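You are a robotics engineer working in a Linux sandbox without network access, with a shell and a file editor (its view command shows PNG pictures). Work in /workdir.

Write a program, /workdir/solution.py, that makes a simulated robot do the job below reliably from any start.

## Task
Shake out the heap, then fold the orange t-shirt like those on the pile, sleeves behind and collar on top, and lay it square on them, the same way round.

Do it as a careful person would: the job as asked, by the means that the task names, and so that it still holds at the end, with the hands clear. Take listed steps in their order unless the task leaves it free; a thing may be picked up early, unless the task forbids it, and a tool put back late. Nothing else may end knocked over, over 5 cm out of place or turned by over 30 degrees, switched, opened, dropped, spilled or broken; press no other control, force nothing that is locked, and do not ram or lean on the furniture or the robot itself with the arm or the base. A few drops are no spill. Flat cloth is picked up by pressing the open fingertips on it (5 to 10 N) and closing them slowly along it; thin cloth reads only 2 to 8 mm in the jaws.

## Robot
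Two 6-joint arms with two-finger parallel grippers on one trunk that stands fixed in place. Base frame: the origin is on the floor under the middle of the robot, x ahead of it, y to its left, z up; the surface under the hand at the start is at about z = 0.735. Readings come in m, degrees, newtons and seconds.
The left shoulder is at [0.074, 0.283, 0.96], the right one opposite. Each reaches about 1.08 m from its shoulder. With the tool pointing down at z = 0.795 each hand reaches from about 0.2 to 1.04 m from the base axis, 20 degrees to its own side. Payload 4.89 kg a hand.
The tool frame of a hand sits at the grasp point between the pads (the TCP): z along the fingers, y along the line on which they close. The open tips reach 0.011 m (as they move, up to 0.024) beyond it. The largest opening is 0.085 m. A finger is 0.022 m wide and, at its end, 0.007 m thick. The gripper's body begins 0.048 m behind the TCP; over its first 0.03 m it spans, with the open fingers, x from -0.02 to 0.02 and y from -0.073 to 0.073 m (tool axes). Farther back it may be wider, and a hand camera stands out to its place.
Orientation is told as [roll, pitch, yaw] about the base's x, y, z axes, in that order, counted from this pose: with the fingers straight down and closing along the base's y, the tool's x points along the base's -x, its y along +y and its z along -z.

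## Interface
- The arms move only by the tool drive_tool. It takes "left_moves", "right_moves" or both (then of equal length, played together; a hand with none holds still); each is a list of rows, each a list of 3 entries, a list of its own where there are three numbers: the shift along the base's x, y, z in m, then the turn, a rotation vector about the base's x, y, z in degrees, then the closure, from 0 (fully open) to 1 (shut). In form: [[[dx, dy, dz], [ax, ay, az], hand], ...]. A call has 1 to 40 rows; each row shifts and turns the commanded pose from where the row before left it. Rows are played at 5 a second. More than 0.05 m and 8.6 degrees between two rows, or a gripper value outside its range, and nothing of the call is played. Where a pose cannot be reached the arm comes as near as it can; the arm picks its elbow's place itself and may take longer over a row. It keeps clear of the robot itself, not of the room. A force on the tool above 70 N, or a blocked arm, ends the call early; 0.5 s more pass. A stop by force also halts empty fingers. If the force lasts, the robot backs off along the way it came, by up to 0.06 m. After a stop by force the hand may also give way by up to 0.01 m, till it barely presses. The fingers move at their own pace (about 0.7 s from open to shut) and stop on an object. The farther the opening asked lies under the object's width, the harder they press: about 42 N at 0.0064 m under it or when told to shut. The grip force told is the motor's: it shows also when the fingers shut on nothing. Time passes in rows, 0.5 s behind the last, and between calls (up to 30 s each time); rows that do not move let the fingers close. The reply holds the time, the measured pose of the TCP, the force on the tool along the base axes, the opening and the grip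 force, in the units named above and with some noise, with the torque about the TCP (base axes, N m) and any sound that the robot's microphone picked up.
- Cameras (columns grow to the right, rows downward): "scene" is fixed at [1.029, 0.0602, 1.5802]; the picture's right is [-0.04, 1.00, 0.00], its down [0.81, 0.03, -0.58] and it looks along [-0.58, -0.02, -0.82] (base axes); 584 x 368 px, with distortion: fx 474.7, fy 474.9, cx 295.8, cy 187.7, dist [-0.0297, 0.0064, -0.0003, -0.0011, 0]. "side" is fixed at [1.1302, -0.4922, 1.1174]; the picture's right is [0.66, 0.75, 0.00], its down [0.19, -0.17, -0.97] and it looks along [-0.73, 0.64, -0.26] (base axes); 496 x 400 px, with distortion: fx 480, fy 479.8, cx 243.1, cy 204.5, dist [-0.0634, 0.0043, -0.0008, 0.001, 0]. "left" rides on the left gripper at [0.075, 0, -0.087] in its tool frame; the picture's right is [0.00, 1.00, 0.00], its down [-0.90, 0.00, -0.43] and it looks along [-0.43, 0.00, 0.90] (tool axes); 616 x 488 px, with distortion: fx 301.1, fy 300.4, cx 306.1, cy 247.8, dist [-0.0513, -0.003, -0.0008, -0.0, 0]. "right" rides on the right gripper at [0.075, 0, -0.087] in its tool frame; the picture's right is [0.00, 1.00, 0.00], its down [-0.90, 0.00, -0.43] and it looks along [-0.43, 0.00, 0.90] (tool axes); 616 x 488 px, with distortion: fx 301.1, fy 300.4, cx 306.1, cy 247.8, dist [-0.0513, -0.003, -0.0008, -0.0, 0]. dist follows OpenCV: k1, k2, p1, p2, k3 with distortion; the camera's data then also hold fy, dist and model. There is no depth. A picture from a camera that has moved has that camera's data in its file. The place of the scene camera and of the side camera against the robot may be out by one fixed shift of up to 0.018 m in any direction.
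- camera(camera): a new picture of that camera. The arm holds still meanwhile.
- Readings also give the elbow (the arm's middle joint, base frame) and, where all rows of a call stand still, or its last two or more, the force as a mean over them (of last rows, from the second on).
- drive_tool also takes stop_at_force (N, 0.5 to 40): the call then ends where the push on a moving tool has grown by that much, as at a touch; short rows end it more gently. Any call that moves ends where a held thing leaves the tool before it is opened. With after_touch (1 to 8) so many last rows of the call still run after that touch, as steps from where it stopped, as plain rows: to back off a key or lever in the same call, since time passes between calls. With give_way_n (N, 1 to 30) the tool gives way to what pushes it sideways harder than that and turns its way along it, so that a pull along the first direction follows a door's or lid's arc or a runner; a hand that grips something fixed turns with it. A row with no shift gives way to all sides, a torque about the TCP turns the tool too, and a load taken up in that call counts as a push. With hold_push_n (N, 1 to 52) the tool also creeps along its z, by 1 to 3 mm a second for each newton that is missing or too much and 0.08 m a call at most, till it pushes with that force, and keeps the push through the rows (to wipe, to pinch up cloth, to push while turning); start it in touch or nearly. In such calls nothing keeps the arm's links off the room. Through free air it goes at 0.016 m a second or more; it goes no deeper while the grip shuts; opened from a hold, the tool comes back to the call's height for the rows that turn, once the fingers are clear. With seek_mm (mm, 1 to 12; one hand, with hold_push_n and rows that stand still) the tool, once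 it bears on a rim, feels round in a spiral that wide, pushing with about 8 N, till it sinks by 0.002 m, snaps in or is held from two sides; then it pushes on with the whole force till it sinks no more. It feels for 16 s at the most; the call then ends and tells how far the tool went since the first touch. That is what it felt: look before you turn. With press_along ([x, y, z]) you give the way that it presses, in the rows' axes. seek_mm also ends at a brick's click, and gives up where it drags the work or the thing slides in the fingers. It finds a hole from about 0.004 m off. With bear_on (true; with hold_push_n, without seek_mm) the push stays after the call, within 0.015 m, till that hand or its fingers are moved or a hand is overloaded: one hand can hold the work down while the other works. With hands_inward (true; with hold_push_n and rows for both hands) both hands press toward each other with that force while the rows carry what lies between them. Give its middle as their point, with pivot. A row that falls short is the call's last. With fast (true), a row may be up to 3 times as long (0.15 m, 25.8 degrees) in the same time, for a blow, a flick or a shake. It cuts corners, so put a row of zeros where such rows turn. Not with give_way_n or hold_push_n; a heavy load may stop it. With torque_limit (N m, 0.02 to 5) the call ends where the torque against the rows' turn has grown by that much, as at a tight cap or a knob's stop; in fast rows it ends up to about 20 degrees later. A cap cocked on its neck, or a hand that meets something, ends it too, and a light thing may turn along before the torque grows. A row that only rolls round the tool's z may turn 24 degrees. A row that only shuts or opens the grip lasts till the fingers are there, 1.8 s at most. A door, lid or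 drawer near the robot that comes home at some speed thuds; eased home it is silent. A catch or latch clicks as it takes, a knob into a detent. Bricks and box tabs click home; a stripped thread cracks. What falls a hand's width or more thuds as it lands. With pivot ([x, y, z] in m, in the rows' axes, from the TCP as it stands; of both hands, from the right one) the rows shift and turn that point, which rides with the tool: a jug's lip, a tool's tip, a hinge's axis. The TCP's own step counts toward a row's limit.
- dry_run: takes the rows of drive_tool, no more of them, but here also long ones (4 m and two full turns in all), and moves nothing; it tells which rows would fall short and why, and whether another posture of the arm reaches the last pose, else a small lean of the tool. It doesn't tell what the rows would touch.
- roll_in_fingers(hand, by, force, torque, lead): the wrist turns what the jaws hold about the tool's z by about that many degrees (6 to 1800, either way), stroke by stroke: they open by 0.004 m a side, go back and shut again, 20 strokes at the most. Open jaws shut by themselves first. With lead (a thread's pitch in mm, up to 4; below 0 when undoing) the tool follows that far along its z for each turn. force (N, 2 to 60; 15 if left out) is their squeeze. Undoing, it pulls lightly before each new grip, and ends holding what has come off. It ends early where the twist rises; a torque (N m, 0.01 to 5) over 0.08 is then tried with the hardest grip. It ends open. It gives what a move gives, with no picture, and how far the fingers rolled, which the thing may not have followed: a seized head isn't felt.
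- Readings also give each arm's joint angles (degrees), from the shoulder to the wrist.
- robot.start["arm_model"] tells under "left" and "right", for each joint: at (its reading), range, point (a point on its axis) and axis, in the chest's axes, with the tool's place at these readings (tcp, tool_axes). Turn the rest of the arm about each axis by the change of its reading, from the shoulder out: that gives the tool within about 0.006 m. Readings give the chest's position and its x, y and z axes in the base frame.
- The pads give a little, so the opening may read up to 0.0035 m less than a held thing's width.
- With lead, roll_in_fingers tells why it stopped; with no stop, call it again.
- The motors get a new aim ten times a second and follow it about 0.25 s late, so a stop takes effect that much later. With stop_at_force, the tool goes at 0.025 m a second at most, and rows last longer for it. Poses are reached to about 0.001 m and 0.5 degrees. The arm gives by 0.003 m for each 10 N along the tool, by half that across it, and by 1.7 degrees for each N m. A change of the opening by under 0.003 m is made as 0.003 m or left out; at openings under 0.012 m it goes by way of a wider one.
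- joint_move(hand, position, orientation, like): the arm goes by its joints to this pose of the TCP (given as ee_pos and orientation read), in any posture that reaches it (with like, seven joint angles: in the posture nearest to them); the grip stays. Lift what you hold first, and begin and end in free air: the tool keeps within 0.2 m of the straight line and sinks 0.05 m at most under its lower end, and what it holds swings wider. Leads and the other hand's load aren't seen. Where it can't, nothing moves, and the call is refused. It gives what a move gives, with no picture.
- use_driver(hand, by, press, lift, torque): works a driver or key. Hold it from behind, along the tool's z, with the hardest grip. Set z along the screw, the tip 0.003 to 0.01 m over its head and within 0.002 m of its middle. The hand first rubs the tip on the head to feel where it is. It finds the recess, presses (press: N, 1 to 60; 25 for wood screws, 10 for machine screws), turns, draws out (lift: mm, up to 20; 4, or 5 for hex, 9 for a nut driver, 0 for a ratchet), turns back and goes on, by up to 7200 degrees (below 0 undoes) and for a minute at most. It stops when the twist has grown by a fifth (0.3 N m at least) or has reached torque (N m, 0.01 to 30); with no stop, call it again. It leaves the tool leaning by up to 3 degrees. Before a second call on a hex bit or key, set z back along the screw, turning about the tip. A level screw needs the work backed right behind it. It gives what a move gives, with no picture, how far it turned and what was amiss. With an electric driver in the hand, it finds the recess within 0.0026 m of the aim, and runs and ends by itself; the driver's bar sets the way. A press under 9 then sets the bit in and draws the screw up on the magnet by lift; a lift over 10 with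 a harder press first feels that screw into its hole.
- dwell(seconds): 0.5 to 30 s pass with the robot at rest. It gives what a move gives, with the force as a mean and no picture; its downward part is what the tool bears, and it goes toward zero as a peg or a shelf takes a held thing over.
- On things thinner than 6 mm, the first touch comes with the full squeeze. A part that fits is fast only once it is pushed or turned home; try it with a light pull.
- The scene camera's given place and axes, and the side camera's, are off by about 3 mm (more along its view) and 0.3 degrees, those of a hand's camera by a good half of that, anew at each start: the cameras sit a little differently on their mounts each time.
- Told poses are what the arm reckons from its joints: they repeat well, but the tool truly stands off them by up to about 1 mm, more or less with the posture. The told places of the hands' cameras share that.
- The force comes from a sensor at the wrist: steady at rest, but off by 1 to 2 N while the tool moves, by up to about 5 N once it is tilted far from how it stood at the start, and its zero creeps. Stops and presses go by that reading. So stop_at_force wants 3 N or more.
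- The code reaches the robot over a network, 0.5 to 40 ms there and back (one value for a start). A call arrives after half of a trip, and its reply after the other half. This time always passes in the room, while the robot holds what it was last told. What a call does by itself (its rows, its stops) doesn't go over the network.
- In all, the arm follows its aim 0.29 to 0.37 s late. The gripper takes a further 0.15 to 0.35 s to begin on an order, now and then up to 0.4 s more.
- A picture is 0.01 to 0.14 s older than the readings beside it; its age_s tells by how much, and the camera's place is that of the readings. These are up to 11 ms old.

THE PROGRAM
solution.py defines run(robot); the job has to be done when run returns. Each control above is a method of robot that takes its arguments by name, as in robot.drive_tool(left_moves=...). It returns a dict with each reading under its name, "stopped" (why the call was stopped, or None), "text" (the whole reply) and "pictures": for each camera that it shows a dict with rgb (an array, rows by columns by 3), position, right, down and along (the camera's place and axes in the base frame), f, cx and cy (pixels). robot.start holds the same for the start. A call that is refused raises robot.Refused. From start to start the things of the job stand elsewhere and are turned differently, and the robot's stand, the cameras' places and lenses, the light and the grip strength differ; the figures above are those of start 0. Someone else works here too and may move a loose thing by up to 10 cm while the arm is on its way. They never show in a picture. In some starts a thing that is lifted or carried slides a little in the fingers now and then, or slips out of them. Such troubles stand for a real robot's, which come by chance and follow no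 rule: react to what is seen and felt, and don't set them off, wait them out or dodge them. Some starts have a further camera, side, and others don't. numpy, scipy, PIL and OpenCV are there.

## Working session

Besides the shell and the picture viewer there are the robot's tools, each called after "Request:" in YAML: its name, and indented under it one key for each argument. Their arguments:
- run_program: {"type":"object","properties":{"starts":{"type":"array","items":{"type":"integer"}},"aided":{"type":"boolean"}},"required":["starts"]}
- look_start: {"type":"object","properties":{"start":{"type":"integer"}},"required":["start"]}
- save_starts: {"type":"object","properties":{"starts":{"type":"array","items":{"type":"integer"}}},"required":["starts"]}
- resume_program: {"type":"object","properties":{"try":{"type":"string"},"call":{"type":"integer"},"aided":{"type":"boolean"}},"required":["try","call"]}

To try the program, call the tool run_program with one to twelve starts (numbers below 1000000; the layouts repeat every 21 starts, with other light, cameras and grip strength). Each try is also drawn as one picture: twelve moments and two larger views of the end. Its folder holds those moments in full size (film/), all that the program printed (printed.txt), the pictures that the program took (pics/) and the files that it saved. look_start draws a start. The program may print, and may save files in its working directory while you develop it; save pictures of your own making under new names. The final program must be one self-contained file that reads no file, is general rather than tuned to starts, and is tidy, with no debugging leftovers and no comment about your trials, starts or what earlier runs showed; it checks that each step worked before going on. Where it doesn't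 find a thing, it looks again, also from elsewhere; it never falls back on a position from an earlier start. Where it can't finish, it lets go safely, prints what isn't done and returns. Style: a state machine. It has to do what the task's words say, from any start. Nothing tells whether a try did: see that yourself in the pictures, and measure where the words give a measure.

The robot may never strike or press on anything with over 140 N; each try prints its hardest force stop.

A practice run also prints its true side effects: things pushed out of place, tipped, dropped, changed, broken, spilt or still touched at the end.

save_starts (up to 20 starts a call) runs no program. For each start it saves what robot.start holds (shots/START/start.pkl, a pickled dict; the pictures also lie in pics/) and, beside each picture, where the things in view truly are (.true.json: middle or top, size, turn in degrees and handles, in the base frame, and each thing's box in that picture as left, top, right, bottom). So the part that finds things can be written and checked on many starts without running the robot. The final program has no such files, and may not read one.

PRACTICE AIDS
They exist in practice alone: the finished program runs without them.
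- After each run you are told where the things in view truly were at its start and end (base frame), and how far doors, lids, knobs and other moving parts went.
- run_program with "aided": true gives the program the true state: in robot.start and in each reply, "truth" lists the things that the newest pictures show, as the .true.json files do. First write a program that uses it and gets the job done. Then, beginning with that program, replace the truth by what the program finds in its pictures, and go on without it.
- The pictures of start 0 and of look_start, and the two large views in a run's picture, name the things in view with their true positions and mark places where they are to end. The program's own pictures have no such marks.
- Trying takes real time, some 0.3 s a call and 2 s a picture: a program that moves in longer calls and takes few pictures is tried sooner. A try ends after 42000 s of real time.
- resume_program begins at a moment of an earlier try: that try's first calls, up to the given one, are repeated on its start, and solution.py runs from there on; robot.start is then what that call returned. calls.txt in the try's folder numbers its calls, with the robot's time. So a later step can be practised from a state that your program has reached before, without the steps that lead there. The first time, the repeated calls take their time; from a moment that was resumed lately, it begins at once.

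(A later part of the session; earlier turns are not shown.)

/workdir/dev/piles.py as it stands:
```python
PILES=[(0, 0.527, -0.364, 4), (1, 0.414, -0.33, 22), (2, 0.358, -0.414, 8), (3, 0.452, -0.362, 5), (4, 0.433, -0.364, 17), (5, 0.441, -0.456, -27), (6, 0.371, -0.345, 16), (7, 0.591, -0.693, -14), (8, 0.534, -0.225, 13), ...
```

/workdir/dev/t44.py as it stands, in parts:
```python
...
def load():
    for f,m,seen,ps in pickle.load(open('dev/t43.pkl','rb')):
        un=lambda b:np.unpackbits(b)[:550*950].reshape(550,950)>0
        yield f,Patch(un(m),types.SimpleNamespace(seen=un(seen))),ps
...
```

View /workdir/dev/o.png

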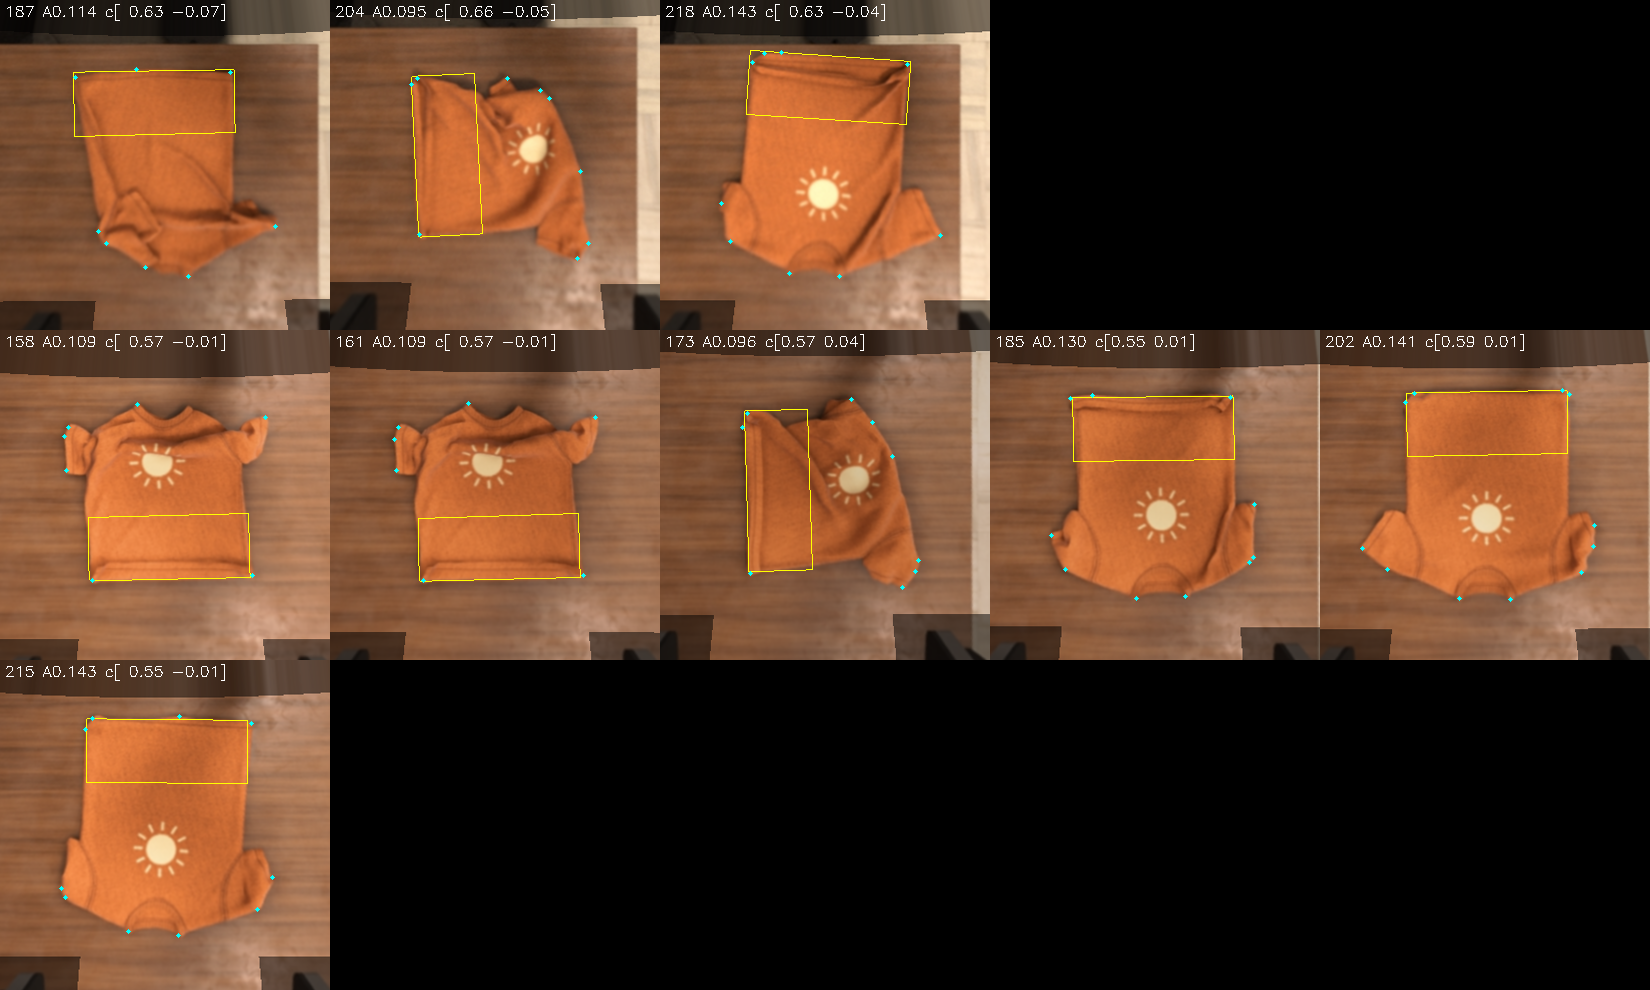

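```bash
cd /workdir && cat dev/final.sh && ls src dev | head -150 && diff -r src dev/src_v7
```

```text
#!/bin/bash
cd /workdir; cat src/a_head.py src/b_see.py src/c_move.py src/d_job.py > solution.py; python3 -m py_compile solution.py; date
dev:
all.py
base.py
cal.py
crop.py
e1.py
e2.py
e3.py
e4.py
e5.py
e6.py
e7.py
e8.py
e9.py
edges.py
fin.py
final.sh
final_034.py
final_045.py
final_046.py
geo.py
hang.py
hook.py
last.sh
lays.py
lg.sh
meas.py
mk.sh
mock.py
mont.py
o.png
o1.png
o2.png
ov.py
p2.py
p3.py
piles.py
pk.py
pp.sh
probe.py
prof.py
rs.sh
s1.py
seq.py
sheet.py
sheet_left.png
sheet_right.png
sheet_scene.png
sheet_side.png
sides.py
sl.py
src_v1
src_v2
src_v3
src_v4
src_v5
src_v6
src_v7
st.py
sum.py
t1.py
t10.py
t11.py
t2.py
t20.py
t21.py
t22.pkl
t22.py
t23.py
t24.py
t25.py
t26.py
t27.py
t3.py
t30.py
t31.py
t4.py
t40.py
t41.py
t42.py
t43.pkl
t43.py
t44.py
t45.py
t5.py
t50.py
t51.py
t52.py
t6.py
t7.py
t8.py
t9.py
tab.py
truth_piles.json
v1.py
v2.py
v3.py
x0.py
x1.py
x2.py
x3.py
x4.py
xr.py
xs.py

src:
a_head.py
b_see.py
c_move.py
d_job.py
diff -r src/d_job.py dev/src_v7/d_job.py
26c26
< TRIES = {State.INSPECT: 140, State.SHAKE_OUT: 40, State.SPREAD: 24, State.RECOVER: 20, State.TAKE_BACK: 4}
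---
> TRIES = {State.INSPECT: 120, State.SHAKE_OUT: 28, State.SPREAD: 24, State.RECOVER: 20, State.TAKE_BACK: 4}
66d65
<         self.hem_y = None                   # where its hem lies while it is being turned round
259,261c258,259
<             stops = [(np.array([self.hem_x + 0.22, self.hem_y + aside]), height, share * sideways - swing)
<                      for aside, height, share in (
<                          (0.26, 0.47, 0.6), (0.26, 0.41, 0.6), (0.24, 0.25, 0.65), (0.04, 0.04, 1), (0, 0.02, 1))]
---
>             stops = [(np.array([self.hem_x + 0.22, y]), height, share * sideways - swing) for y, height, share in (
>                 (0.24, 0.47, 0.6), (0.24, 0.41, 0.6), (0.22, 0.25, 0.65), (0.02, 0.04, 1), (-0.02, 0.02, 1))]
391d388
<         self.hem_y = min(-0.02, left_edge - SHIRT_LENGTH)
```

```bash
cd /workdir && dev/final.sh && python3 dev/mock.py 2>&1 | tail -25; awk 'length>120' solution.py | wc -l; wc -l solution.py; grep -n -i -E "debug|truth|todo|open\(|imwrite|trial|earlier run|start [0-9]" solution.py; python3 -m pyflakes solution.py 2>&1 | head
```

```text
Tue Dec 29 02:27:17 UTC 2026
7 164 63 shake_out pull_nearer shake_out spread fold_right fold_left stack slide_pile stack slide_pile
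The shirt lies folded on the pile.
8 112 45 shake_out spread fold_right fold_left stack
The shirt lies folded on the pile.
9 112 45 shake_out spread fold_right fold_left stack
The shirt lies folded on the pile.
10 114 46 shake_out spread fold_right fold_left stack
The shirt lies folded on the pile.
11 112 45 shake_out spread fold_right fold_left stack
The shirt lies folded on the pile.
12 113 45 shake_out spread fold_right fold_left stack
The shirt lies folded on the pile.
13 111 45 shake_out spread fold_right fold_left stack
The shirt lies folded on the pile.
14 111 45 shake_out spread fold_right fold_left stack
The shirt lies folded on the pile.
15 111 45 shake_out spread fold_right fold_left stack
The shirt lies folded on the pile.
16 111 45 shake_out spread fold_right fold_left stack
The shirt lies folded on the pile.
17 111 45 shake_out spread fold_right fold_left stack
The shirt lies folded on the pile.
18 111 45 shake_out spread fold_right fold_left stack
The shirt lies folded on the pile.
19 111 45 shake_out spread fold_right fold_left stack
0
1182 solution.py
python3.13: No module named pyflakes
```

```bash
cd /workdir && cat src/a_head.py src/d_job.py | head -420
```

```text
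"""Shake out the orange t-shirt, fold it like those on the pile and lay it on them.

A state machine. After each step a hand camera looks at the shirt, and its outline tells what it needs next:
shaking out, spreading, folding either side behind, or doubling onto the pile. The folded shirt is measured
against the pile, and is taken back and folded again if it is not neat.
"""
from collections import Counter
from contextlib import suppress
from dataclasses import dataclass, field, replace
from enum import Enum, auto
from itertools import combinations, product

import cv2
import numpy as np
from scipy import ndimage
from scipy.interpolate import CubicHermiteSpline
from scipy.optimize import minimize
from scipy.spatial import cKDTree
from scipy.spatial.transform import Rotation

HANDS = ("left", "right")
OPEN = 0.0852
TABLE_Z = 0.735
PILE_HEIGHT = 0.042
PILE_RIM_Z = TABLE_Z + PILE_HEIGHT - 0.007    # where the top shirt's rounded outline lies
PACKET_RIM_Z = TABLE_Z + PILE_HEIGHT + 0.018  # likewise for the orange shirt, once it lies folded on the pile
SHIRT_RIM_Z = TABLE_Z + 0.004                 # and while it lies on the table
SHIRT_LENGTH, SHIRT_WIDTH = 0.435, 0.322
PRINT_PLACE = -0.168                          # the middle of the print on the chest, from the neck points
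FOLDED_SIZE = np.array([0.229, 0.189])
STRIP_WIDTH = 0.164                           # less than the pile's, as the side folds spread when it is doubled
X, Y = np.eye(2)


def unit(vector):
    return np.asarray(vector, float) / np.linalg.norm(vector)


def distance(a, b):
    return np.linalg.norm(np.subtract(a, b), axis=-1)


def left_of(u):
    return np.array([-u[1], u[0]])


def heading(u):
    return np.degrees(np.arctan2(u[1], u[0]))


def direction(degrees):
    return np.array([np.cos(np.radians(degrees)), np.sin(np.radians(degrees))])


def wrapped(degrees, period=360):
    return (degrees + period / 2) % period - period / 2


class Frame:
    """A place on the table with a heading u, toward the collar, and v to its left."""

    def __init__(self, origin, u):
        self.origin, self.u = np.array(origin, float), unit(u)

    @property
    def v(self):
        return left_of(self.u)

    @property
    def axes(self):
        return np.vstack([self.u, self.v])

    def at(self, along, across):
        return self.origin + along * self.u + across * self.v

    def local(self, points):
        return (points - self.origin) @ self.axes.T


# ---------------------------------------------------------------- the job

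class State(Enum):
    SURVEY = auto()
    INSPECT = auto()
    SHAKE_OUT = auto()
    PULL_NEARER = auto()
    SPREAD = auto()
    FOLD_RIGHT = auto()
    FOLD_LEFT = auto()
    LOCATE_PILE = auto()
    FETCH_PILE = auto()
    STACK = auto()
    PAT = auto()
    RETURN_PILE = auto()
    CHECK = auto()
    TAKE_BACK = auto()
    RECOVER = auto()
    FINISH = auto()
    END = auto()


USUAL_TRIES = 12
TRIES = {State.INSPECT: 140, State.SHAKE_OUT: 40, State.SPREAD: 24, State.RECOVER: 20, State.TAKE_BACK: 4}
SAFELY_NEAT = 0.85  # the share of each limit that the folded shirt may use up while there are tries to spare

# The stages of folding: the shirt's outline, its least area, the largest error of the fit, and the step that follows.
STAGES = ((STRIP, 0.058, 0.0065, State.LOCATE_PILE),
          (HALF_FOLDED, 0.093, 0.0065, State.FOLD_LEFT),
          (FLAT, 0.12, 0.004, State.FOLD_RIGHT))

# What remains to be done when the shirt is seen to need a step.
REMAINING = {State.SHAKE_OUT: "shaking the shirt out, folding it and laying it on the pile",
             State.SPREAD: "spreading the shirt, folding it and laying it on the pile",
             State.FOLD_RIGHT: "folding the shirt and laying it on the pile",
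             State.FOLD_LEFT: "folding the shirt's left side behind, doubling it and laying it on the pile",
             State.LOCATE_PILE: "doubling the shirt and laying it on the pile",
             State.CHECK: "getting the shirt to lie neatly on the pile"}

SEARCH_SPOTS = np.array([(0.6, 0.15), (0.55, -0.35), (0.75, -0.1), (0.65, -0.6), (0.45, -0.05)])

FOLD_LINE = 0.216  # from the neck points to where the strip is doubled
GRIP_SPAN = 0.104  # between the pinches that double the strip: far enough in to hold the tucked sides too
GRIP_WIDTH = 0.06  # the cloth that each of these pinches gathers

# The lay on the pile: fingertips along it from its middle, above it, and the share of the hands' final lean.
LAY_PATH = ((0.11, 0.235, 0), (0.105, 0.195, 0), (0.032, 0.135, 0.4), (-0.04, 0.07, 0.85), (-0.078, 0.03, 1),
            (-0.078, 0.03, 1), (-0.083, 0.09, 1))
LEAN_SHIFT = 0.00025  # how far the shirt comes to lie toward that lean, for each degree of it

# The pats along the middle of the folded shirt, for each opening: from the pile's middle, and above the pile.
PATS = {OPEN: ((-0.098, 0.011), (-0.055, 0.014), (-0.01, 0.014), (0.035, 0.014)),
        0.014: ((0.055, 0.01), (0.035, 0.01), (0.015, 0.01), (-0.02, 0.012), (-0.06, 0.012))}


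class Job:
    """The state machine: each state is the method of that name, and returns the next state."""

    def __init__(self, robot):
        self.robot, self.arms = robot, Arms(robot)
        self.visits = Counter()
        self.remaining = REMAINING[State.SHAKE_OUT]
        self.hem_x = self.lane_y = None     # where the open shirt is to lie
        self.hem_y = None                   # where its hem lies while it is being turned round
        self.where = SEARCH_SPOTS[0]        # where to look for the shirt first
        self.shirt = self.fit = None        # the shirt as last seen, and the shape laid on it
        self.pile = self.pile_home = None   # the pile as last seen, and as it stood if it has been fetched
        self.doubted = False                # whether the last pick was broken off for a second look
        self.hem_is_next = False            # whether the shirt has been made ready to be spread by its hem
        self.shakes = 0

    def run(self, state=State.SURVEY):
        while state is not State.END:
            self.visits[state] += 1
            if self.visits[state] > TRIES.get(state, USUAL_TRIES):
                print(f"{state.name} has been tried too often; giving up.")
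                state = State.FINISH
            try:
                state = getattr(self, state.name.lower())()
            except (Trouble, self.robot.Refused) as trouble:
                print(f"{state.name}: {trouble}.")
                state = State.END if state is State.FINISH else State.RECOVER
        print(f"Not done: {self.remaining}." if self.remaining else "The shirt lies folded on the pile.")
        if self.pile_home:
            print("Not done: sliding the pile back to where it stood.")

    # ---- looking

    def look_pose(self, hand, spot, height):
        """A pose that has a spot in the middle of the picture's free part, or as near to that as reach allows."""
        toward_middle = unit([0.6, -0.1 * SIDE[hand]] - spot)
        tilts = sorted(range(-39, 46, 3), key=lambda tilt: abs(tilt + 12))
        for shift, tilt in product(np.arange(0, 0.6, 0.04), tilts):
            ahead = height * np.mean(np.tan(np.radians([tilt - 14, tilt + 32])))
            camera = np.array([*(spot + shift * toward_middle - ahead * X), TABLE_Z + height])
            turn = leaning(tilt * X)
            tip = camera - turn.apply(CAMERA)
            if self.arms.in_reach(hand, tip, turn):
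                return self.arms.pose(hand, tip[:2], tip[2] - TABLE_Z, turn)
        raise OutOfReach(f"the {hand} camera cannot be brought over {np.round(spot, 2)}")

    def parked(self, *hands):
        return {hand: self.arms.pose(hand, [0.52, SIDE[hand] * 0.38], 0.32, turned(0)) for hand in hands}

    def travel(self, poses):
        """Open the hands and take them to poses, clear of the table and of each other; the rest is parked."""
        arms = self.arms

        def rise(hands, upright=False):
            turns = {hand: arms.aim[hand][1] for hand in hands if arms.tip(hand)[2] < TABLE_Z + 0.13}
            if upright:
                turns = {hand: turned(turn.as_euler("xyz", degrees=True)[2]) for hand, turn in turns.items()}
            return Leg({hand: arms.pose(hand, arms.tip(hand)[:2], 0.14, turn) for hand, turn in turns.items()})

        park = {hand: Leg(self.parked(hand), OPEN) for hand in HANDS}
        goal = Leg({**self.parked(*HANDS), **poses}, OPEN)
        ways = [[rise(HANDS)], [rise(HANDS, True)]]
        for first, upright in product(HANDS, (False, True)):
            second = other(first)
            ways += [[rise(HANDS, upright), park[first], park[second]],
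                     [rise([first], upright), park[first], rise([second]), park[second]]]
        arms.go(*arms.choose(lambda way: way + [goal], ways), goal)

    def look_at(self, spot, height, z):
        hand = "left" if spot[1] > -0.08 else "right"
        self.travel({hand: self.look_pose(hand, spot, height)})
        return self.arms.view(hand, z)

    def find(self, thing, spot, height, z):
        """The whole outline of a thing from above; where it is not at the spot, look from other places."""
        spots, found = [spot, *SEARCH_SPOTS], []
        while spots and len(found) < 3:
            patch = thing(self.look_at(spots.pop(0), height, z))
            if patch and patch.whole:
                return patch
            if patch:
                found.append(patch)
                spots.insert(0, patch.outline.min(axis=0) / 2 + patch.outline.max(axis=0) / 2 + 0.02 * X)
            height = 0.64
        if not found:
            raise Trouble(f"the {thing.__name__} is not to be seen")
        return max(found, key=lambda patch: patch.area)

    def find_pile(self, spot):
        fit = fit_whole(self.find(Plan.pile, spot, 0.42, PILE_RIM_Z), PILE)
        if fit.error > 0.005:
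            raise Trouble("the pile's outline is not clear")
        self.pile = fit

    def follow_pile(self):
        """With the doubled strip hanging before the pile: whether the pile is found elsewhere than thought."""
        plans = [self.arms.view(hand, PILE_RIM_Z) for hand in HANDS]
        if not any(plan.blue().any() for plan in plans):
            raise Trouble("the pile is no longer to be seen")
        pile = fit_hidden_pile(plans, self.pile)
        moved = distance(pile.origin, self.pile.origin) > 0.012 or abs(pile.u @ self.pile.v) > 0.1
        if moved:
            self.pile = pile
        return moved

    def on_pile(self, points, margin=0.0):
        return np.all(np.abs(self.pile.local(points)) < FOLDED_SIZE / 2 + margin, axis=-1)

    def shirt_on_pile(self):
        return area_of(self.on_pile(self.shirt.points, -0.02)) > 0.003

    def next_on_table(self):
        """The step that the shirt needs where it lies on the table."""
        shirt, print_spot = self.shirt, self.shirt.print_spot()
        for shape, least_area, most_error, state in STAGES:
            self.fit = fit = fit_whole(shirt, shape, print_spot)
            if (print_spot is not None and shirt.area > least_area and abs(heading(fit.u)) < 20
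                    and fit.error < most_error * (1 + 0.03 * self.shakes)):
                return state
        may_spread = self.hem_is_next or (self.shakes and print_spot is None)
        return State.SPREAD if may_spread and fit_hem(shirt) else State.SHAKE_OUT

    def corners_to_shake_by(self):
        """The sleeves of a fairly open shirt, else the two corners that lie farthest apart; the left hand's first.

        If the shirt already lies stretched between those, the corner that is farthest aside replaces one in turn.
        """
        def left_first(pair):
            return sorted(pair, key=lambda corner: -corner @ direction(60))

        corners = [corner for corner in self.shirt.corners() if not self.on_pile(corner, 0.045)]
        if len(corners) < 2:
            raise Trouble("the shirt has no free corners")
        if self.shirt.area > 0.11 and self.fit.error < 0.012 and self.shakes % 4:
            return left_first(min(corners, key=lambda corner: distance(corner, self.fit.at(-0.05, side * 0.24)))
                              for side in (1, -1))
        ends = left_first(max(combinations(corners, 2), key=lambda pair: distance(*pair)))
        aside = np.abs((corners - ends[0]) @ left_of(unit(ends[1] - ends[0])))
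        if distance(*ends) < 0.42 or aside.max() < 0.1:
            return ends
        free = corners[np.argmax(aside)]
        ends = [end for end in ends if distance(end, free) > 0.18]
        return left_first([ends[self.shakes % len(ends)], free])

    # ---- handling

    def pick(self, plan, options):
        """Take the shirt by the first option whose pinches and legs, given by `plan`, the arms can follow."""
        arms = self.arms

        def rehearsal(way):
            pinches, legs = plan(way[0])
            if any(self.on_pile(p.spot, 0.03) for p in pinches):
                raise OutOfReach("the pile is in the way")
            return way[1] + approach(pinches) + [over(pinches, 0.003)] + legs

        option, detour = arms.choose(rehearsal, product(options, ([], [Leg(self.parked(*HANDS))])))
        pinches = plan(option)[0]
        arms.go(*detour, *approach(pinches))
        self.doubted = not self.doubted and not all(
            arms.view(p.hand, SHIRT_RIM_Z).confirms(self.shirt, p.spot) for p in pinches)
        if self.doubted:
            raise Trouble("the shirt seems to have been moved")
        arms.take(pinches)
        return option

    def pick_and_move(self, plan, options):
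        option = self.pick(plan, options)
        self.arms.go(*plan(option)[1])
        return option

    def corner_pinch(self, hand, corner, near_yaw, twist):
        """A pinch that closes from a corner of the shirt into the cloth; its depth changes after each trouble."""
        way = self.shirt.inward(corner)
        depth = 0.012 + 0.004 * (self.visits[State.RECOVER] % 3)
        return self.arms.pinch(hand, corner + depth * way, closing_yaw(way, near_yaw) + twist, 0.042)

    def carried(self, pinches, middle, height, turn, span, **leg):
        """Both pinches at a height, `span` apart around a middle, turned together from how they lay."""
        across = span / 2 * direction(heading(pinches[0].spot - pinches[1].spot) + turn)
        return Leg({p.hand: self.arms.pose(p.hand, middle + sign * across, height, turned(p.yaw + turn), leans(X))
                    for p, sign in zip(pinches, (1, -1))}, **leg)

    def hoist(self, pinches, middle, height, turn, span):
        """Legs that raise both pinches and bring them round to hang the shirt over a middle."""
        start = (pinches[0].spot + pinches[1].spot) / 2
        lying = distance(pinches[0].spot, pinches[1].spot)
        return [self.carried(pinches, start + (middle - start) * share, height * rise, turn * share,
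                             lying + (span - lying) * share)
                for share, rise in ((0, 0.25), (0.3, 0.55), (0.65, 0.85), (1, 1))]

    def by_the_hem(self, spots, sideways):
        """Pinches on the hem's corners, and legs that hang the shirt and lay it out along the lane.

        Where the hands would have to cross for that, they swap corners and lay it `sideways` by so many degrees.
        """
        left, right = spots[::-1] if sideways else spots
        swing, span = wrapped(heading(left - right) - 90), distance(left, right) - 0.002
        if abs(swing) > 115:
            raise OutOfReach("the arms would cross")
        if sideways:
            stops = [(np.array([self.hem_x + 0.22, self.hem_y + aside]), height, share * sideways - swing)
                     for aside, height, share in (
                         (0.26, 0.47, 0.6), (0.26, 0.41, 0.6), (0.24, 0.25, 0.65), (0.04, 0.04, 1), (0, 0.02, 1))]
        else:
            stops = [(np.array([self.hem_x + ahead, self.lane_y]), height, -swing) for ahead, height in (
                (0.48, 0.47), (0.47, 0.41), (0.32, 0.27), (0.06, 0.04), (0.02, 0.02))]
        yaws = [closing_yaw(left_of(left - right), -stops[-1][2] / 2 - SIDE[hand] * 20) for hand in HANDS]
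        pinches = [self.arms.pinch(*each, 0.03) for each in zip(HANDS, (left, right), yaws)]
        lay_out = [self.carried(pinches, *stop, span) for stop in stops[1:]]
        return pinches, self.hoist(pinches, *stops[0], span) + [Leg(rows=3)] + lay_out

    def fold_under(self, side, offsets, lifts, pull):
        """Lift the shirt along a fold line so that its side hangs, and lay it down on that side.

        The line's offsets from the shirt's middle and its lifts are given for the shoulder and for the hem.
        """
        fit, shirt, arms = self.fit, self.shirt, self.arms
        out, lifts = side * fit.v, np.array(lifts)
        shoulder = shirt.rim(fit.near(0, 0) - 0.06 * fit.u + offsets[0] * out, fit.u) - 0.014 * fit.u
        corner = fit.near(-SHIRT_LENGTH, side * SHIRT_WIDTH / 2)
        hem = shirt.rim(corner - (SHIRT_WIDTH / 2 - offsets[1]) * out + 0.05 * fit.u, -fit.u) + 0.015 * fit.u

        def plan(option):
            roll, far = option
            pinches = [arms.pinch(hand, spot, heading(fit.u), 0.035)
                       for hand, spot in ((far, shoulder), (other(far), hem))]

            def held(inward, heights, share, step):
                rolled = leaning(-share * roll * out)
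                return Leg({p.hand: arms.pose(p.hand, p.spot - shift * out, height, rolled * p.turn, leans(fit.u))
                            for p, shift, height in zip(pinches, inward, heights)}, step=step)

            return pinches, [held(0.3 * lifts, 0.5 * lifts, 0.3, 0.04), held(0.95 * lifts, lifts, 0.7, 0.04), Leg(),
                             held((0.07, 0.06), (0.09, 0.08), 0.85, 0.03), held((0.01, 0.01), (0.03, 0.03), 1, 0.03),
                             held((-pull, -pull), (0.016, 0.014), 1, 0.03)]

        nearer = sorted(HANDS, key=lambda hand: distance(shoulder + 0.05 * out, SHOULDER[hand][:2]))
        self.pick_and_move(plan, product((35, 25, 12), nearer))
        arms.release(0.022 * out)
        self.where = fit.at(-SHIRT_LENGTH / 2, 0)

    def doubled(self, spot, u, height, tilts, lean=0, step=0.048):
        """Both hands on the fold of the doubled strip, keeping it taut; they lean alike, and only along the strip."""
        extra, holds = leans_along(u, 40), {}
        for hand, tilt in zip(HANDS, tilts):
            out = SIDE[hand] * left_of(u)
            place = spot + (GRIP_SPAN / 2 + 0.003) * out
            turn = leaning(lean * u) * turned(heading(u) - SIDE[hand] * 90, (2 - tilt) * out)
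            extra = extra[self.arms.in_reach(hand, np.array([*place, TABLE_Z + height]), leaning(extra) * turn)]
            if not len(extra):
                raise OutOfReach(f"the {hand} hand cannot reach {np.round(place, 2)}")
            holds[hand] = place, turn
        return Leg({hand: self.arms.pose(hand, place, height, leaning(extra[0]) * turn)
                    for hand, (place, turn) in holds.items()}, step=step)

    def lay_postures(self):
        """The hands' final lean along the pile and the tilt of each toward the other, the most upright first.

        The nearer the pile is to the robot, the more they have to lean to keep off its shoulder.
        """
        least = np.clip(500 * (self.pile.at(-0.09, 0.05)[0] - 0.335), -32, 0)
        return list(product(np.arange(least, -41, -8), ((12, 12), (20, 12), (28, 8), (24, 22))))

    def lay(self, posture, margin=0.0):
        """Legs that lay the doubled strip on the pile, open and rise; a margin rehearses them with less room."""
        lean, tilts = posture
        legs = [self.doubled(self.pile.at(along - LEAN_SHIFT * lean - share * margin, 0), self.pile.u,
                             PILE_HEIGHT + height, np.array(tilts) - 100 * margin, share * lean, 0.03)
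                for along, height, share in LAY_PATH]
        legs[-2].opening, legs[-2].rows = 0.035, 2
        return legs

    def slide_pile(self, goal):
        """Slide the pile to a frame, with the open right fingers low against one of its long sides.

        It follows the fingers only while it is pushed square to that side, so the way is a gentle curve.
        """
        pile, arms = self.pile, self.arms
        start = Frame(pile.origin, pile.v * np.sign(pile.local(goal.origin)[1]))
        ahead, aside = start.local(goal.origin)
        aside = np.clip(aside, -1.2 * ahead ** 2, 1.2 * ahead ** 2)
        turn = np.clip(wrapped(heading(goal.u) - heading(pile.u)), -120 * ahead, 120 * ahead)
        curve = CubicHermiteSpline([0, 1], [start.origin, start.at(ahead, aside)],
                                   [ahead * start.u, ahead * direction(heading(start.u) + turn)])
        yaw = closing_yaw(pile.u, heading(-start.u))
```

```bash
cd /workdir && cp solution.py dev/final_049.py && rm -rf dev/src_v8 && cp -r src dev/src_v8 && cat dev/meas.py && python3 -c "
import json;d=json.load(open('dev/truth_piles.json'));print(len(d));[print(k,v) for k,v in list(d.items())[-14:]]"
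```

```text
# meas.py: measure the last overhead view of each run against the TRUE pile pose (typed in from the run replies)
exec(open('dev/t6.py').read().split("if __name__")[0])
import json,os,importlib.util
spec=importlib.util.spec_from_file_location('sol','/workdir/solution.py'); sol=importlib.util.module_from_spec(spec); sys.modules['sol']=sol; spec.loader.exec_module(sol)
T=json.load(open('dev/truth_piles.json'))
for r in sys.argv[1:]:
    x,y,a=T[r.split('start')[1]]
    fs=sorted(glob.glob(f'runs/{r}/pics/*.png'),key=lambda f:int(f.split('/')[-1].split('_')[0]))
    hand=[f for f in fs if f.endswith(('right.png','left.png'))][-1]
    s=sol.Plan(loadpic(hand),sol.PACKET_RIM_Z).shirt()
    F=sol.Frame((x,y),sol.direction(a+90))
    q=F.local(s.outline); lo,hi=q.min(0),q.max(0); h=np.array([0.110,0.0915]); lo[0]+=0.003; hi[0]+=0.003
    f=sol.faults(s,F)
    print(r,'size',np.round((hi-lo)*1000),'d',np.round((hi-lo-2*h)*1000),'edges(+out) fold/right',np.round((-lo-h)*1000),'collar/left',np.round((hi-h)*1000),{k[:12]:round(float(v),2) for k,v in f.items()})
    pl=s.plan; im=show(pl,c=F.origin,R=0.16,S=400,lines=[np.array([F.at(a*h[0],b*h[1]) for a,b in ((1,1),(1,-1),(-1,-1),(-1,1))])]); cv2.putText(im,r.split("start")[1],(4,18),0,0.6,(255,255,255),2); globals().setdefault('ims',[]).append(im)
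sheet(ims,4)
36
8418 [0.488, -0.445, -81]
8419 [0.451, -0.432, -83]
10505 [0.441, -0.456, -117]
10504 [0.433, -0.364, -73]
10518 [0.488, -0.445, -81]
10502 [0.358, -0.414, -82]
10517 [0.346, -0.361, -94]
10500 [0.527, -0.364, -86]
10501 [0.414, -0.33, -68]
10506 [0.371, -0.345, -74]
10512 [0.439, -0.522, -65]
10515 [0.509, -0.371, -101]
10519 [0.451, -0.432, -83]
10507 [0.585, -0.684, -110]
```

Request:
run_program:
  starts: [12603,12605,12607,12608,12609,12610,12611,12612,12613,12614,12616,12620]

```text
start 12603: the program ran to its end; ended at 142 s after 87 calls; force stops 0; side effects: none; picture: runs/049_start12603/film.png
truly, at the start (base frame, m): orange t-shirt middle [0.664, 0.061, 0.767], its own corners (two of the hem, then the upper outer ends) [[0.64, 0.137, 0.736], [0.666, 0.069, 0.736], [0.58, -0.011, 0.736], [0.725, 0.133, 0.736]], the middle of its top edge [0.662, -0.026, 0.74], 21% lying open; folded blue t-shirt middle [0.452, -0.362, 0.766], turned -85.0 degrees; folded grey t-shirt middle [0.457, -0.364, 0.745], turned -86.0 degrees
truly, at the end (base frame, m): orange t-shirt middle [0.44, -0.368, 0.789], its own corners (two of the hem, then the upper outer ends) [[0.526, -0.327, 0.781], [0.531, -0.403, 0.782], [0.473, -0.339, 0.785], [0.494, -0.372, 0.788]], the middle of its top edge [0.554, -0.35, 0.778], 26% lying open; folded blue t-shirt middle [0.452, -0.362, 0.766], turned -85.0 degrees; folded grey t-shirt middle [0.457, -0.364, 0.745], turned -86.0 degrees
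The shirt lies folded on the pile.

start 12605: the program ran to its end; ended at 459 s after 272 calls; force stops 0; side effects: none; picture: runs/049_start12605/film.png
truly, at the start (base frame, m): orange t-shirt middle [0.621, -0.002, 0.767], its own corners (two of the hem, then the upper outer ends) [[0.599, 0.074, 0.736], [0.623, 0.005, 0.736], [0.535, -0.072, 0.736], [0.684, 0.068, 0.736]], the middle of its top edge [0.617, -0.089, 0.74], 21% lying open; folded blue t-shirt middle [0.441, -0.456, 0.766], turned -117.0 degrees; folded grey t-shirt middle [0.438, -0.456, 0.745], turned -118.0 degrees
truly, at the end (base frame, m): orange t-shirt middle [0.437, -0.454, 0.789], its own corners (two of the hem, then the upper outer ends) [[0.547, -0.463, 0.779], [0.5, -0.532, 0.784], [0.46, -0.499, 0.801], [0.491, -0.442, 0.787]], the middle of its top edge [0.534, -0.496, 0.778], 27% lying open; folded blue t-shirt middle [0.441, -0.456, 0.766], turned -117.0 degrees; folded grey t-shirt middle [0.438, -0.456, 0.745], turned -118.0 degrees
The folded shirt is not neat enough, going by cloth sticking out.
The shirt lies folded on the pile.

start 12607: the program ran to its end; ended at 1146 s after 699 calls; force stops 0; side effects: none; picture: runs/049_start12607/film.png
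truly, at the start (base frame, m): orange t-shirt middle [0.791, -0.29, 0.767], its own corners (two of the hem, then the upper outer ends) [[0.798, -0.211, 0.736], [0.795, -0.284, 0.736], [0.686, -0.325, 0.736], [0.875, -0.247, 0.736]], the middle of its top edge [0.756, -0.37, 0.74], 21% lying open; folded blue t-shirt middle [0.591, -0.693, 0.766], turned -104.0 degrees; folded grey t-shirt middle [0.59, -0.701, 0.745], turned -105.0 degrees
truly, at the end (base frame, m): orange t-shirt middle [0.577, -0.698, 0.79], its own corners (two of the hem, then the upper outer ends) [[0.679, -0.698, 0.785], [0.657, -0.789, 0.784], [0.604, -0.694, 0.804], [0.632, -0.681, 0.786]], the middle of its top edge [0.679, -0.743, 0.778], 25% lying open
The folded shirt is not neat enough, going by its size and edges.
The folded shirt is not neat enough, going by cloth sticking out.
SHAKE_OUT: the right hand holds no cloth.
SHAKE_OUT: the right hand holds no cloth.
SHAKE_OUT: the right hand holds no cloth.
The shirt lies folded on the pile.

start 12608: the program ran to its end; ended at 670 s after 393 calls; force stops 0; side effects: none; picture: runs/049_start12608/film.png
truly, at the start (base frame, m): orange t-shirt middle [0.726, 0.048, 0.767], its own corners (two of the hem, then the upper outer ends) [[0.725, 0.127, 0.736], [0.73, 0.054, 0.736], [0.626, 0.002, 0.736], [0.805, 0.099, 0.736]], the middle of its top edge [0.7, -0.035, 0.74], 20% lying open; folded blue t-shirt middle [0.534, -0.225, 0.766], turned -77.0 degrees; folded grey t-shirt middle [0.538, -0.223, 0.745], turned -79.0 degrees
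truly, at the end (base frame, m): orange t-shirt middle [0.53, -0.232, 0.79], its own corners (two of the hem, then the upper outer ends) [[0.623, -0.16, 0.785], [0.628, -0.226, 0.782], [0.543, -0.29, 0.804], [0.578, -0.221, 0.784]], the middle of its top edge [0.639, -0.217, 0.782], 25% lying open; folded blue t-shirt middle [0.534, -0.224, 0.766], turned -77.0 degrees; folded grey t-shirt middle [0.538, -0.223, 0.745], turned -79.0 degrees
FOLD_LEFT: a move fell short (out of reach).
The folded shirt is not neat enough, going by cloth sticking out.
The folded shirt is not neat enough, going by cloth sticking out.
FOLD_LEFT: a move fell short (out of reach).
The shirt lies folded on the pile.

start 12609: the program ran to its end; ended at 140 s after 87 calls; force stops 0; side effects: none; picture: runs/049_start12609/film.png
truly, at the start (base frame, m): orange t-shirt middle [0.747, 0.008, 0.767], its own corners (two of the hem, then the upper outer ends) [[0.775, 0.083, 0.736], [0.753, 0.013, 0.736], [0.637, 0.003, 0.736], [0.84, 0.027, 0.736]], the middle of its top edge [0.693, -0.059, 0.74], 20% lying open; folded blue t-shirt middle [0.527, -0.263, 0.766], turned -101.0 degrees; folded grey t-shirt middle [0.527, -0.274, 0.745], turned -102.0 degrees
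truly, at the end (base frame, m): orange t-shirt middle [0.513, -0.265, 0.79], its own corners (two of the hem, then the upper outer ends) [[0.618, -0.232, 0.782], [0.591, -0.313, 0.79], [0.566, -0.242, 0.783], [0.551, -0.291, 0.792]], the middle of its top edge [0.623, -0.295, 0.778], 28% lying open; folded blue t-shirt middle [0.527, -0.263, 0.766], turned -101.0 degrees; folded grey t-shirt middle [0.527, -0.274, 0.745], turned -102.0 degrees
The shirt lies folded on the pile.

start 12610: the program ran to its end; ended at 145 s after 92 calls; force stops 0; side effects: none; picture: runs/049_start12610/film.png
truly, at the start (base frame, m): orange t-shirt middle [0.759, -0.094, 0.767], its own corners (two of the hem, then the upper outer ends) [[0.723, -0.024, 0.736], [0.759, -0.086, 0.736], [0.688, -0.179, 0.736], [0.807, -0.013, 0.736]], the middle of its top edge [0.772, -0.18, 0.74], 21% lying open; folded blue t-shirt middle [0.616, -0.439, 0.766], turned -84.0 degrees; folded grey t-shirt middle [0.621, -0.439, 0.745], turned -85.0 degrees
truly, at the end (base frame, m): orange t-shirt middle [0.609, -0.44, 0.79], its own corners (two of the hem, then the upper outer ends) [[0.693, -0.386, 0.785], [0.726, -0.471, 0.783], [0.633, -0.45, 0.794], [0.646, -0.403, 0.788]], the middle of its top edge [0.716, -0.442, 0.785], 26% lying open; folded blue t-shirt middle [0.616, -0.439, 0.766], turned -84.0 degrees; folded grey t-shirt middle [0.621, -0.439, 0.745], turned -85.0 degrees
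The shirt lies folded on the pile.

start 12611: the program ran to its end; ended at 382 s after 224 calls; force stops 0; side effects: none; picture: runs/049_start12611/film.png
truly, at the start (base frame, m): orange t-shirt middle [0.563, -0.116, 0.767], its own corners (two of the hem, then the upper outer ends) [[0.573, -0.037, 0.736], [0.567, -0.11, 0.736], [0.456, -0.146, 0.736], [0.648, -0.076, 0.736]], the middle of its top edge [0.525, -0.194, 0.74], 20% lying open; folded blue t-shirt middle [0.409, -0.495, 0.766], turned -66.0 degrees; folded grey t-shirt middle [0.412, -0.501, 0.745], turned -67.0 degrees
truly, at the end (base frame, m): orange t-shirt middle [0.405, -0.503, 0.792], its own corners (two of the hem, then the upper outer ends) [[0.472, -0.421, 0.778], [0.497, -0.539, 0.778], [0.414, -0.48, 0.799], [0.442, -0.452, 0.784]], the middle of its top edge [0.502, -0.467, 0.778], 26% lying open; folded blue t-shirt middle [0.409, -0.495, 0.766], turned -66.0 degrees; folded grey t-shirt middle [0.412, -0.501, 0.745], turned -67.0 degrees
The folded shirt is not neat enough, going by its squareness.
The shirt lies folded on the pile.

start 12612: the program ran to its end; ended at 831 s after 543 calls; force stops 0; side effects: none; picture: runs/049_start12612/film.png
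truly, at the start (base frame, m): orange t-shirt middle [0.611, -0.178, 0.767], its own corners (two of the hem, then the upper outer ends) [[0.595, -0.1, 0.736], [0.613, -0.171, 0.736], [0.52, -0.24, 0.736], [0.679, -0.113, 0.736]], the middle of its top edge [0.6, -0.264, 0.74], 21% lying open; folded blue t-shirt middle [0.439, -0.522, 0.766], turned -65.0 degrees; folded grey t-shirt middle [0.443, -0.529, 0.745], turned -66.0 degrees
truly, at the end (base frame, m): orange t-shirt middle [0.43, -0.523, 0.789], its own corners (two of the hem, then the upper outer ends) [[0.494, -0.441, 0.786], [0.521, -0.504, 0.788], [0.472, -0.521, 0.798], [0.455, -0.473, 0.785]], the middle of its top edge [0.537, -0.477, 0.778], 28% lying open; folded blue t-shirt middle [0.439, -0.522, 0.766], turned -65.0 degrees; folded grey t-shirt middle [0.443, -0.529, 0.745], turned -66.0 degrees
The folded shirt is not neat enough, going by cloth sticking out.
SPREAD: the left hand holds no cloth.
SPREAD: the left hand holds no cloth.
The folded shirt is not neat enough, going by cloth sticking out.
SHAKE_OUT: the right hand holds no cloth.
The shirt lies folded on the pile.

start 12613: the program ran to its end; ended at 1891 s after 1123 calls; force stops 0; side effects: none; picture: runs/049_start12613/film.png
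truly, at the start (base frame, m): orange t-shirt middle [0.535, -0.016, 0.767], its own corners (two of the hem, then the upper outer ends) [[0.551, 0.062, 0.736], [0.54, -0.011, 0.736], [0.427, -0.039, 0.736], [0.624, 0.018, 0.736]], the middle of its top edge [0.492, -0.092, 0.74], 21% lying open; folded blue t-shirt middle [0.418, -0.387, 0.766], turned -66.0 degrees; folded grey t-shirt middle [0.421, -0.393, 0.745], turned -67.0 degrees
truly, at the end (base frame, m): orange t-shirt middle [0.411, -0.396, 0.791], its own corners (two of the hem, then the upper outer ends) [[0.46, -0.33, 0.778], [0.51, -0.414, 0.786], [0.465, -0.371, 0.791], [0.45, -0.326, 0.78]], the middle of its top edge [0.505, -0.331, 0.779], 28% lying open; folded blue t-shirt middle [0.418, -0.387, 0.766], turned -66.0 degrees; folded grey t-shirt middle [0.421, -0.393, 0.745], turned -67.0 degrees
The folded shirt is not neat enough, going by its size and edges.
The folded shirt is not neat enough, going by cloth sticking out.
The shirt lies folded on the pile.

start 12614: the program ran to its end; ended at 1353 s after 796 calls; force stops 0; side effects: none; picture: runs/049_start12614/film.png
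truly, at the start (base frame, m): orange t-shirt middle [0.587, 0.037, 0.767], its own corners (two of the hem, then the upper outer ends) [[0.593, 0.116, 0.736], [0.591, 0.043, 0.736], [0.482, 0.001, 0.736], [0.671, 0.08, 0.736]], the middle of its top edge [0.553, -0.043, 0.74], 21% lying open; folded blue t-shirt middle [0.411, -0.433, 0.766], turned -122.0 degrees; folded grey t-shirt middle [0.407, -0.433, 0.745], turned -124.0 degrees
truly, at the end (base frame, m): orange t-shirt middle [0.401, -0.44, 0.79], its own corners (two of the hem, then the upper outer ends) [[0.51, -0.446, 0.778], [0.432, -0.562, 0.783], [0.47, -0.434, 0.789], [0.415, -0.489, 0.793]], the middle of its top edge [0.498, -0.494, 0.779], 28% lying open; folded blue t-shirt middle [0.411, -0.433, 0.766], turned -122.0 degrees; folded grey t-shirt middle [0.407, -0.433, 0.745], turned -124.0 degrees
The folded shirt is not neat enough, going by its size and edges.
SPREAD: the shirt seems to have been moved.
FOLD_RIGHT: the shirt seems to have been moved.
The folded shirt is not neat enough, going by its size and edges.
SHAKE_OUT: the right hand holds no cloth.
The folded shirt is not neat enough, going by cloth sticking out.
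SHAKE_OUT: the right hand holds no cloth.
SHAKE_OUT: the shirt seems to have been moved.
The shirt lies folded on the pile.

start 12616: the program ran to its end; ended at 142 s after 89 calls; force stops 0; side effects: none; picture: runs/049_start12616/film.png
truly, at the start (base frame, m): orange t-shirt middle [0.632, 0.066, 0.767], its own corners (two of the hem, then the upper outer ends) [[0.637, 0.145, 0.736], [0.636, 0.072, 0.736], [0.528, 0.029, 0.736], [0.715, 0.111, 0.736]], the middle of its top edge [0.599, -0.015, 0.74], 21% lying open; folded blue t-shirt middle [0.383, -0.368, 0.766], turned -57.0 degrees; folded grey t-shirt middle [0.386, -0.375, 0.745], turned -58.0 degrees
truly, at the end (base frame, m): orange t-shirt middle [0.376, -0.368, 0.79], its own corners (two of the hem, then the upper outer ends) [[0.44, -0.285, 0.784], [0.466, -0.348, 0.791], [0.428, -0.342, 0.801], [0.407, -0.329, 0.784]], the middle of its top edge [0.467, -0.308, 0.778], 25% lying open; folded blue t-shirt middle [0.383, -0.368, 0.766], turned -57.0 degrees; folded grey t-shirt middle [0.386, -0.375, 0.745], turned -58.0 degrees
The shirt lies folded on the pile.

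start 12620: the program ran to its end; ended at 144 s after 90 calls; force stops 0; side effects: none; picture: runs/049_start12620/film.png
truly, at the start (base frame, m): orange t-shirt middle [0.646, 0.04, 0.767], its own corners (two of the hem, then the upper outer ends) [[0.645, 0.12, 0.736], [0.65, 0.047, 0.736], [0.545, -0.004, 0.736], [0.726, 0.092, 0.736]], the middle of its top edge [0.62, -0.042, 0.74], 21% lying open; folded blue t-shirt middle [0.515, -0.377, 0.766], turned -89.0 degrees; folded grey t-shirt middle [0.517, -0.381, 0.745], turned -90.0 degrees
truly, at the end (base frame, m): orange t-shirt middle [0.505, -0.378, 0.789], its own corners (two of the hem, then the upper outer ends) [[0.598, -0.335, 0.78], [0.598, -0.421, 0.782], [0.559, -0.39, 0.801], [0.553, -0.344, 0.786]], the middle of its top edge [0.62, -0.385, 0.778], 27% lying open; folded blue t-shirt middle [0.515, -0.377, 0.766], turned -89.0 degrees; folded grey t-shirt middle [0.517, -0.381, 0.745], turned -90.0 degrees
The shirt lies folded on the pile.
```

```bash
cd /workdir && python3 - <<'E'
import json
d=json.load(open('dev/truth_piles.json'))
d.update({'12603':[0.452,-0.362,-85],'12605':[0.441,-0.456,-117],'12607':[0.591,-0.693,-104],'12608':[0.534,-0.224,-77],'12609':[0.527,-0.263,-101],'12610':[0.616,-0.439,-84],'12611':[0.409,-0.495,-66],'12612':[0.439,-0.522,-65],'12613':[0.418,-0.387,-66],'12614':[0.411,-0.433,-122],'12616':[0.383,-0.368,-57],'12620':[0.515,-0.377,-89]})
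json.dump(d,open('dev/truth_piles.json','w'))
E
python3 dev/meas.py $(cd runs; ls -d 049_*)
```

```text
049_start12603 size [234. 176.] d [14. -7.] edges(+out) fold/right [6. 2.] collar/left [ 8. -9.] {'its size and': 0.67, 'the pile sho': 0.0, 'cloth sticki': 0.37, 'its squarene': 0.64, 'its front be': 0.4}
049_start12605 size [226. 187.] d [6. 4.] edges(+out) fold/right [1. 2.] collar/left [5. 3.] {'its size and': 0.34, 'the pile sho': 0.0, 'cloth sticki': 0.88, 'its squarene': 0.76, 'its front be': 0.0}
049_start12607 size [225. 182.] d [ 5. -1.] edges(+out) fold/right [ 2. 14.] collar/left [  2. -15.] {'its size and': 0.59, 'the pile sho': 0.0, 'cloth sticki': 0.82, 'its squarene': 0.75, 'its front be': 0.15}
049_start12608 size [224. 177.] d [ 4. -6.] edges(+out) fold/right [-9.  1.] collar/left [12. -8.] {'its size and': 0.46, 'the pile sho': 0.5, 'cloth sticki': 0.67, 'its squarene': 0.65, 'its front be': 0.1}
049_start12609 size [223. 200.] d [ 3. 17.] edges(+out) fold/right [3. 8.] collar/left [0. 9.] {'its size and': 0.75, 'the pile sho': 0.0, 'cloth sticki': 0.82, 'its squarene': 0.74, 'its front be': 0.15}
049_start12610 size [222. 185.] d [2. 2.] edges(+out) fold/right [-7.  6.] collar/left [10. -4.] {'its size and': 0.3, 'the pile sho': 0.0, 'cloth sticki': 0.43, 'its squarene': 0.64, 'its front be': 0.44}
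049_start12611 size [224. 192.] d [4. 9.] edges(+out) fold/right [3. 6.] collar/left [1. 3.] {'its size and': 0.45, 'the pile sho': 0.0, 'cloth sticki': 0.73, 'its squarene': 0.87, 'its front be': 0.67}
049_start12612 size [233. 192.] d [13.  9.] edges(+out) fold/right [ 6. -1.] collar/left [ 6. 10.] {'its size and': 0.56, 'the pile sho': 0.0, 'cloth sticki': 0.83, 'its squarene': 0.69, 'its front be': 0.37}
049_start12613 size [235. 195.] d [15. 12.] edges(+out) fold/right [8. 8.] collar/left [7. 3.] {'its size and': 0.68, 'the pile sho': 0.0, 'cloth sticki': 0.61, 'its squarene': 0.8, 'its front be': 0.46}
049_start12614 size [232. 198.] d [12. 15.] edges(+out) fold/right [ 1. 18.] collar/left [11. -3.] {'its size and': 0.78, 'the pile sho': 0.0, 'cloth sticki': 0.51, 'its squarene': 0.77, 'its front be': 0.3}
049_start12616 size [228. 175.] d [ 8. -8.] edges(+out) fold/right [ -3. -11.] collar/left [11.  2.] {'its size and': 0.4, 'the pile sho': 0.0, 'cloth sticki': 0.38, 'its squarene': 0.63, 'its front be': 0.09}
049_start12620 size [230. 188.] d [10.  5.] edges(+out) fold/right [5. 1.] collar/left [6. 3.] {'its size and': 0.54, 'the pile sho': 0.0, 'cloth sticki': 0.76, 'its squarene': 0.68, 'its front be': 0.04}
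```

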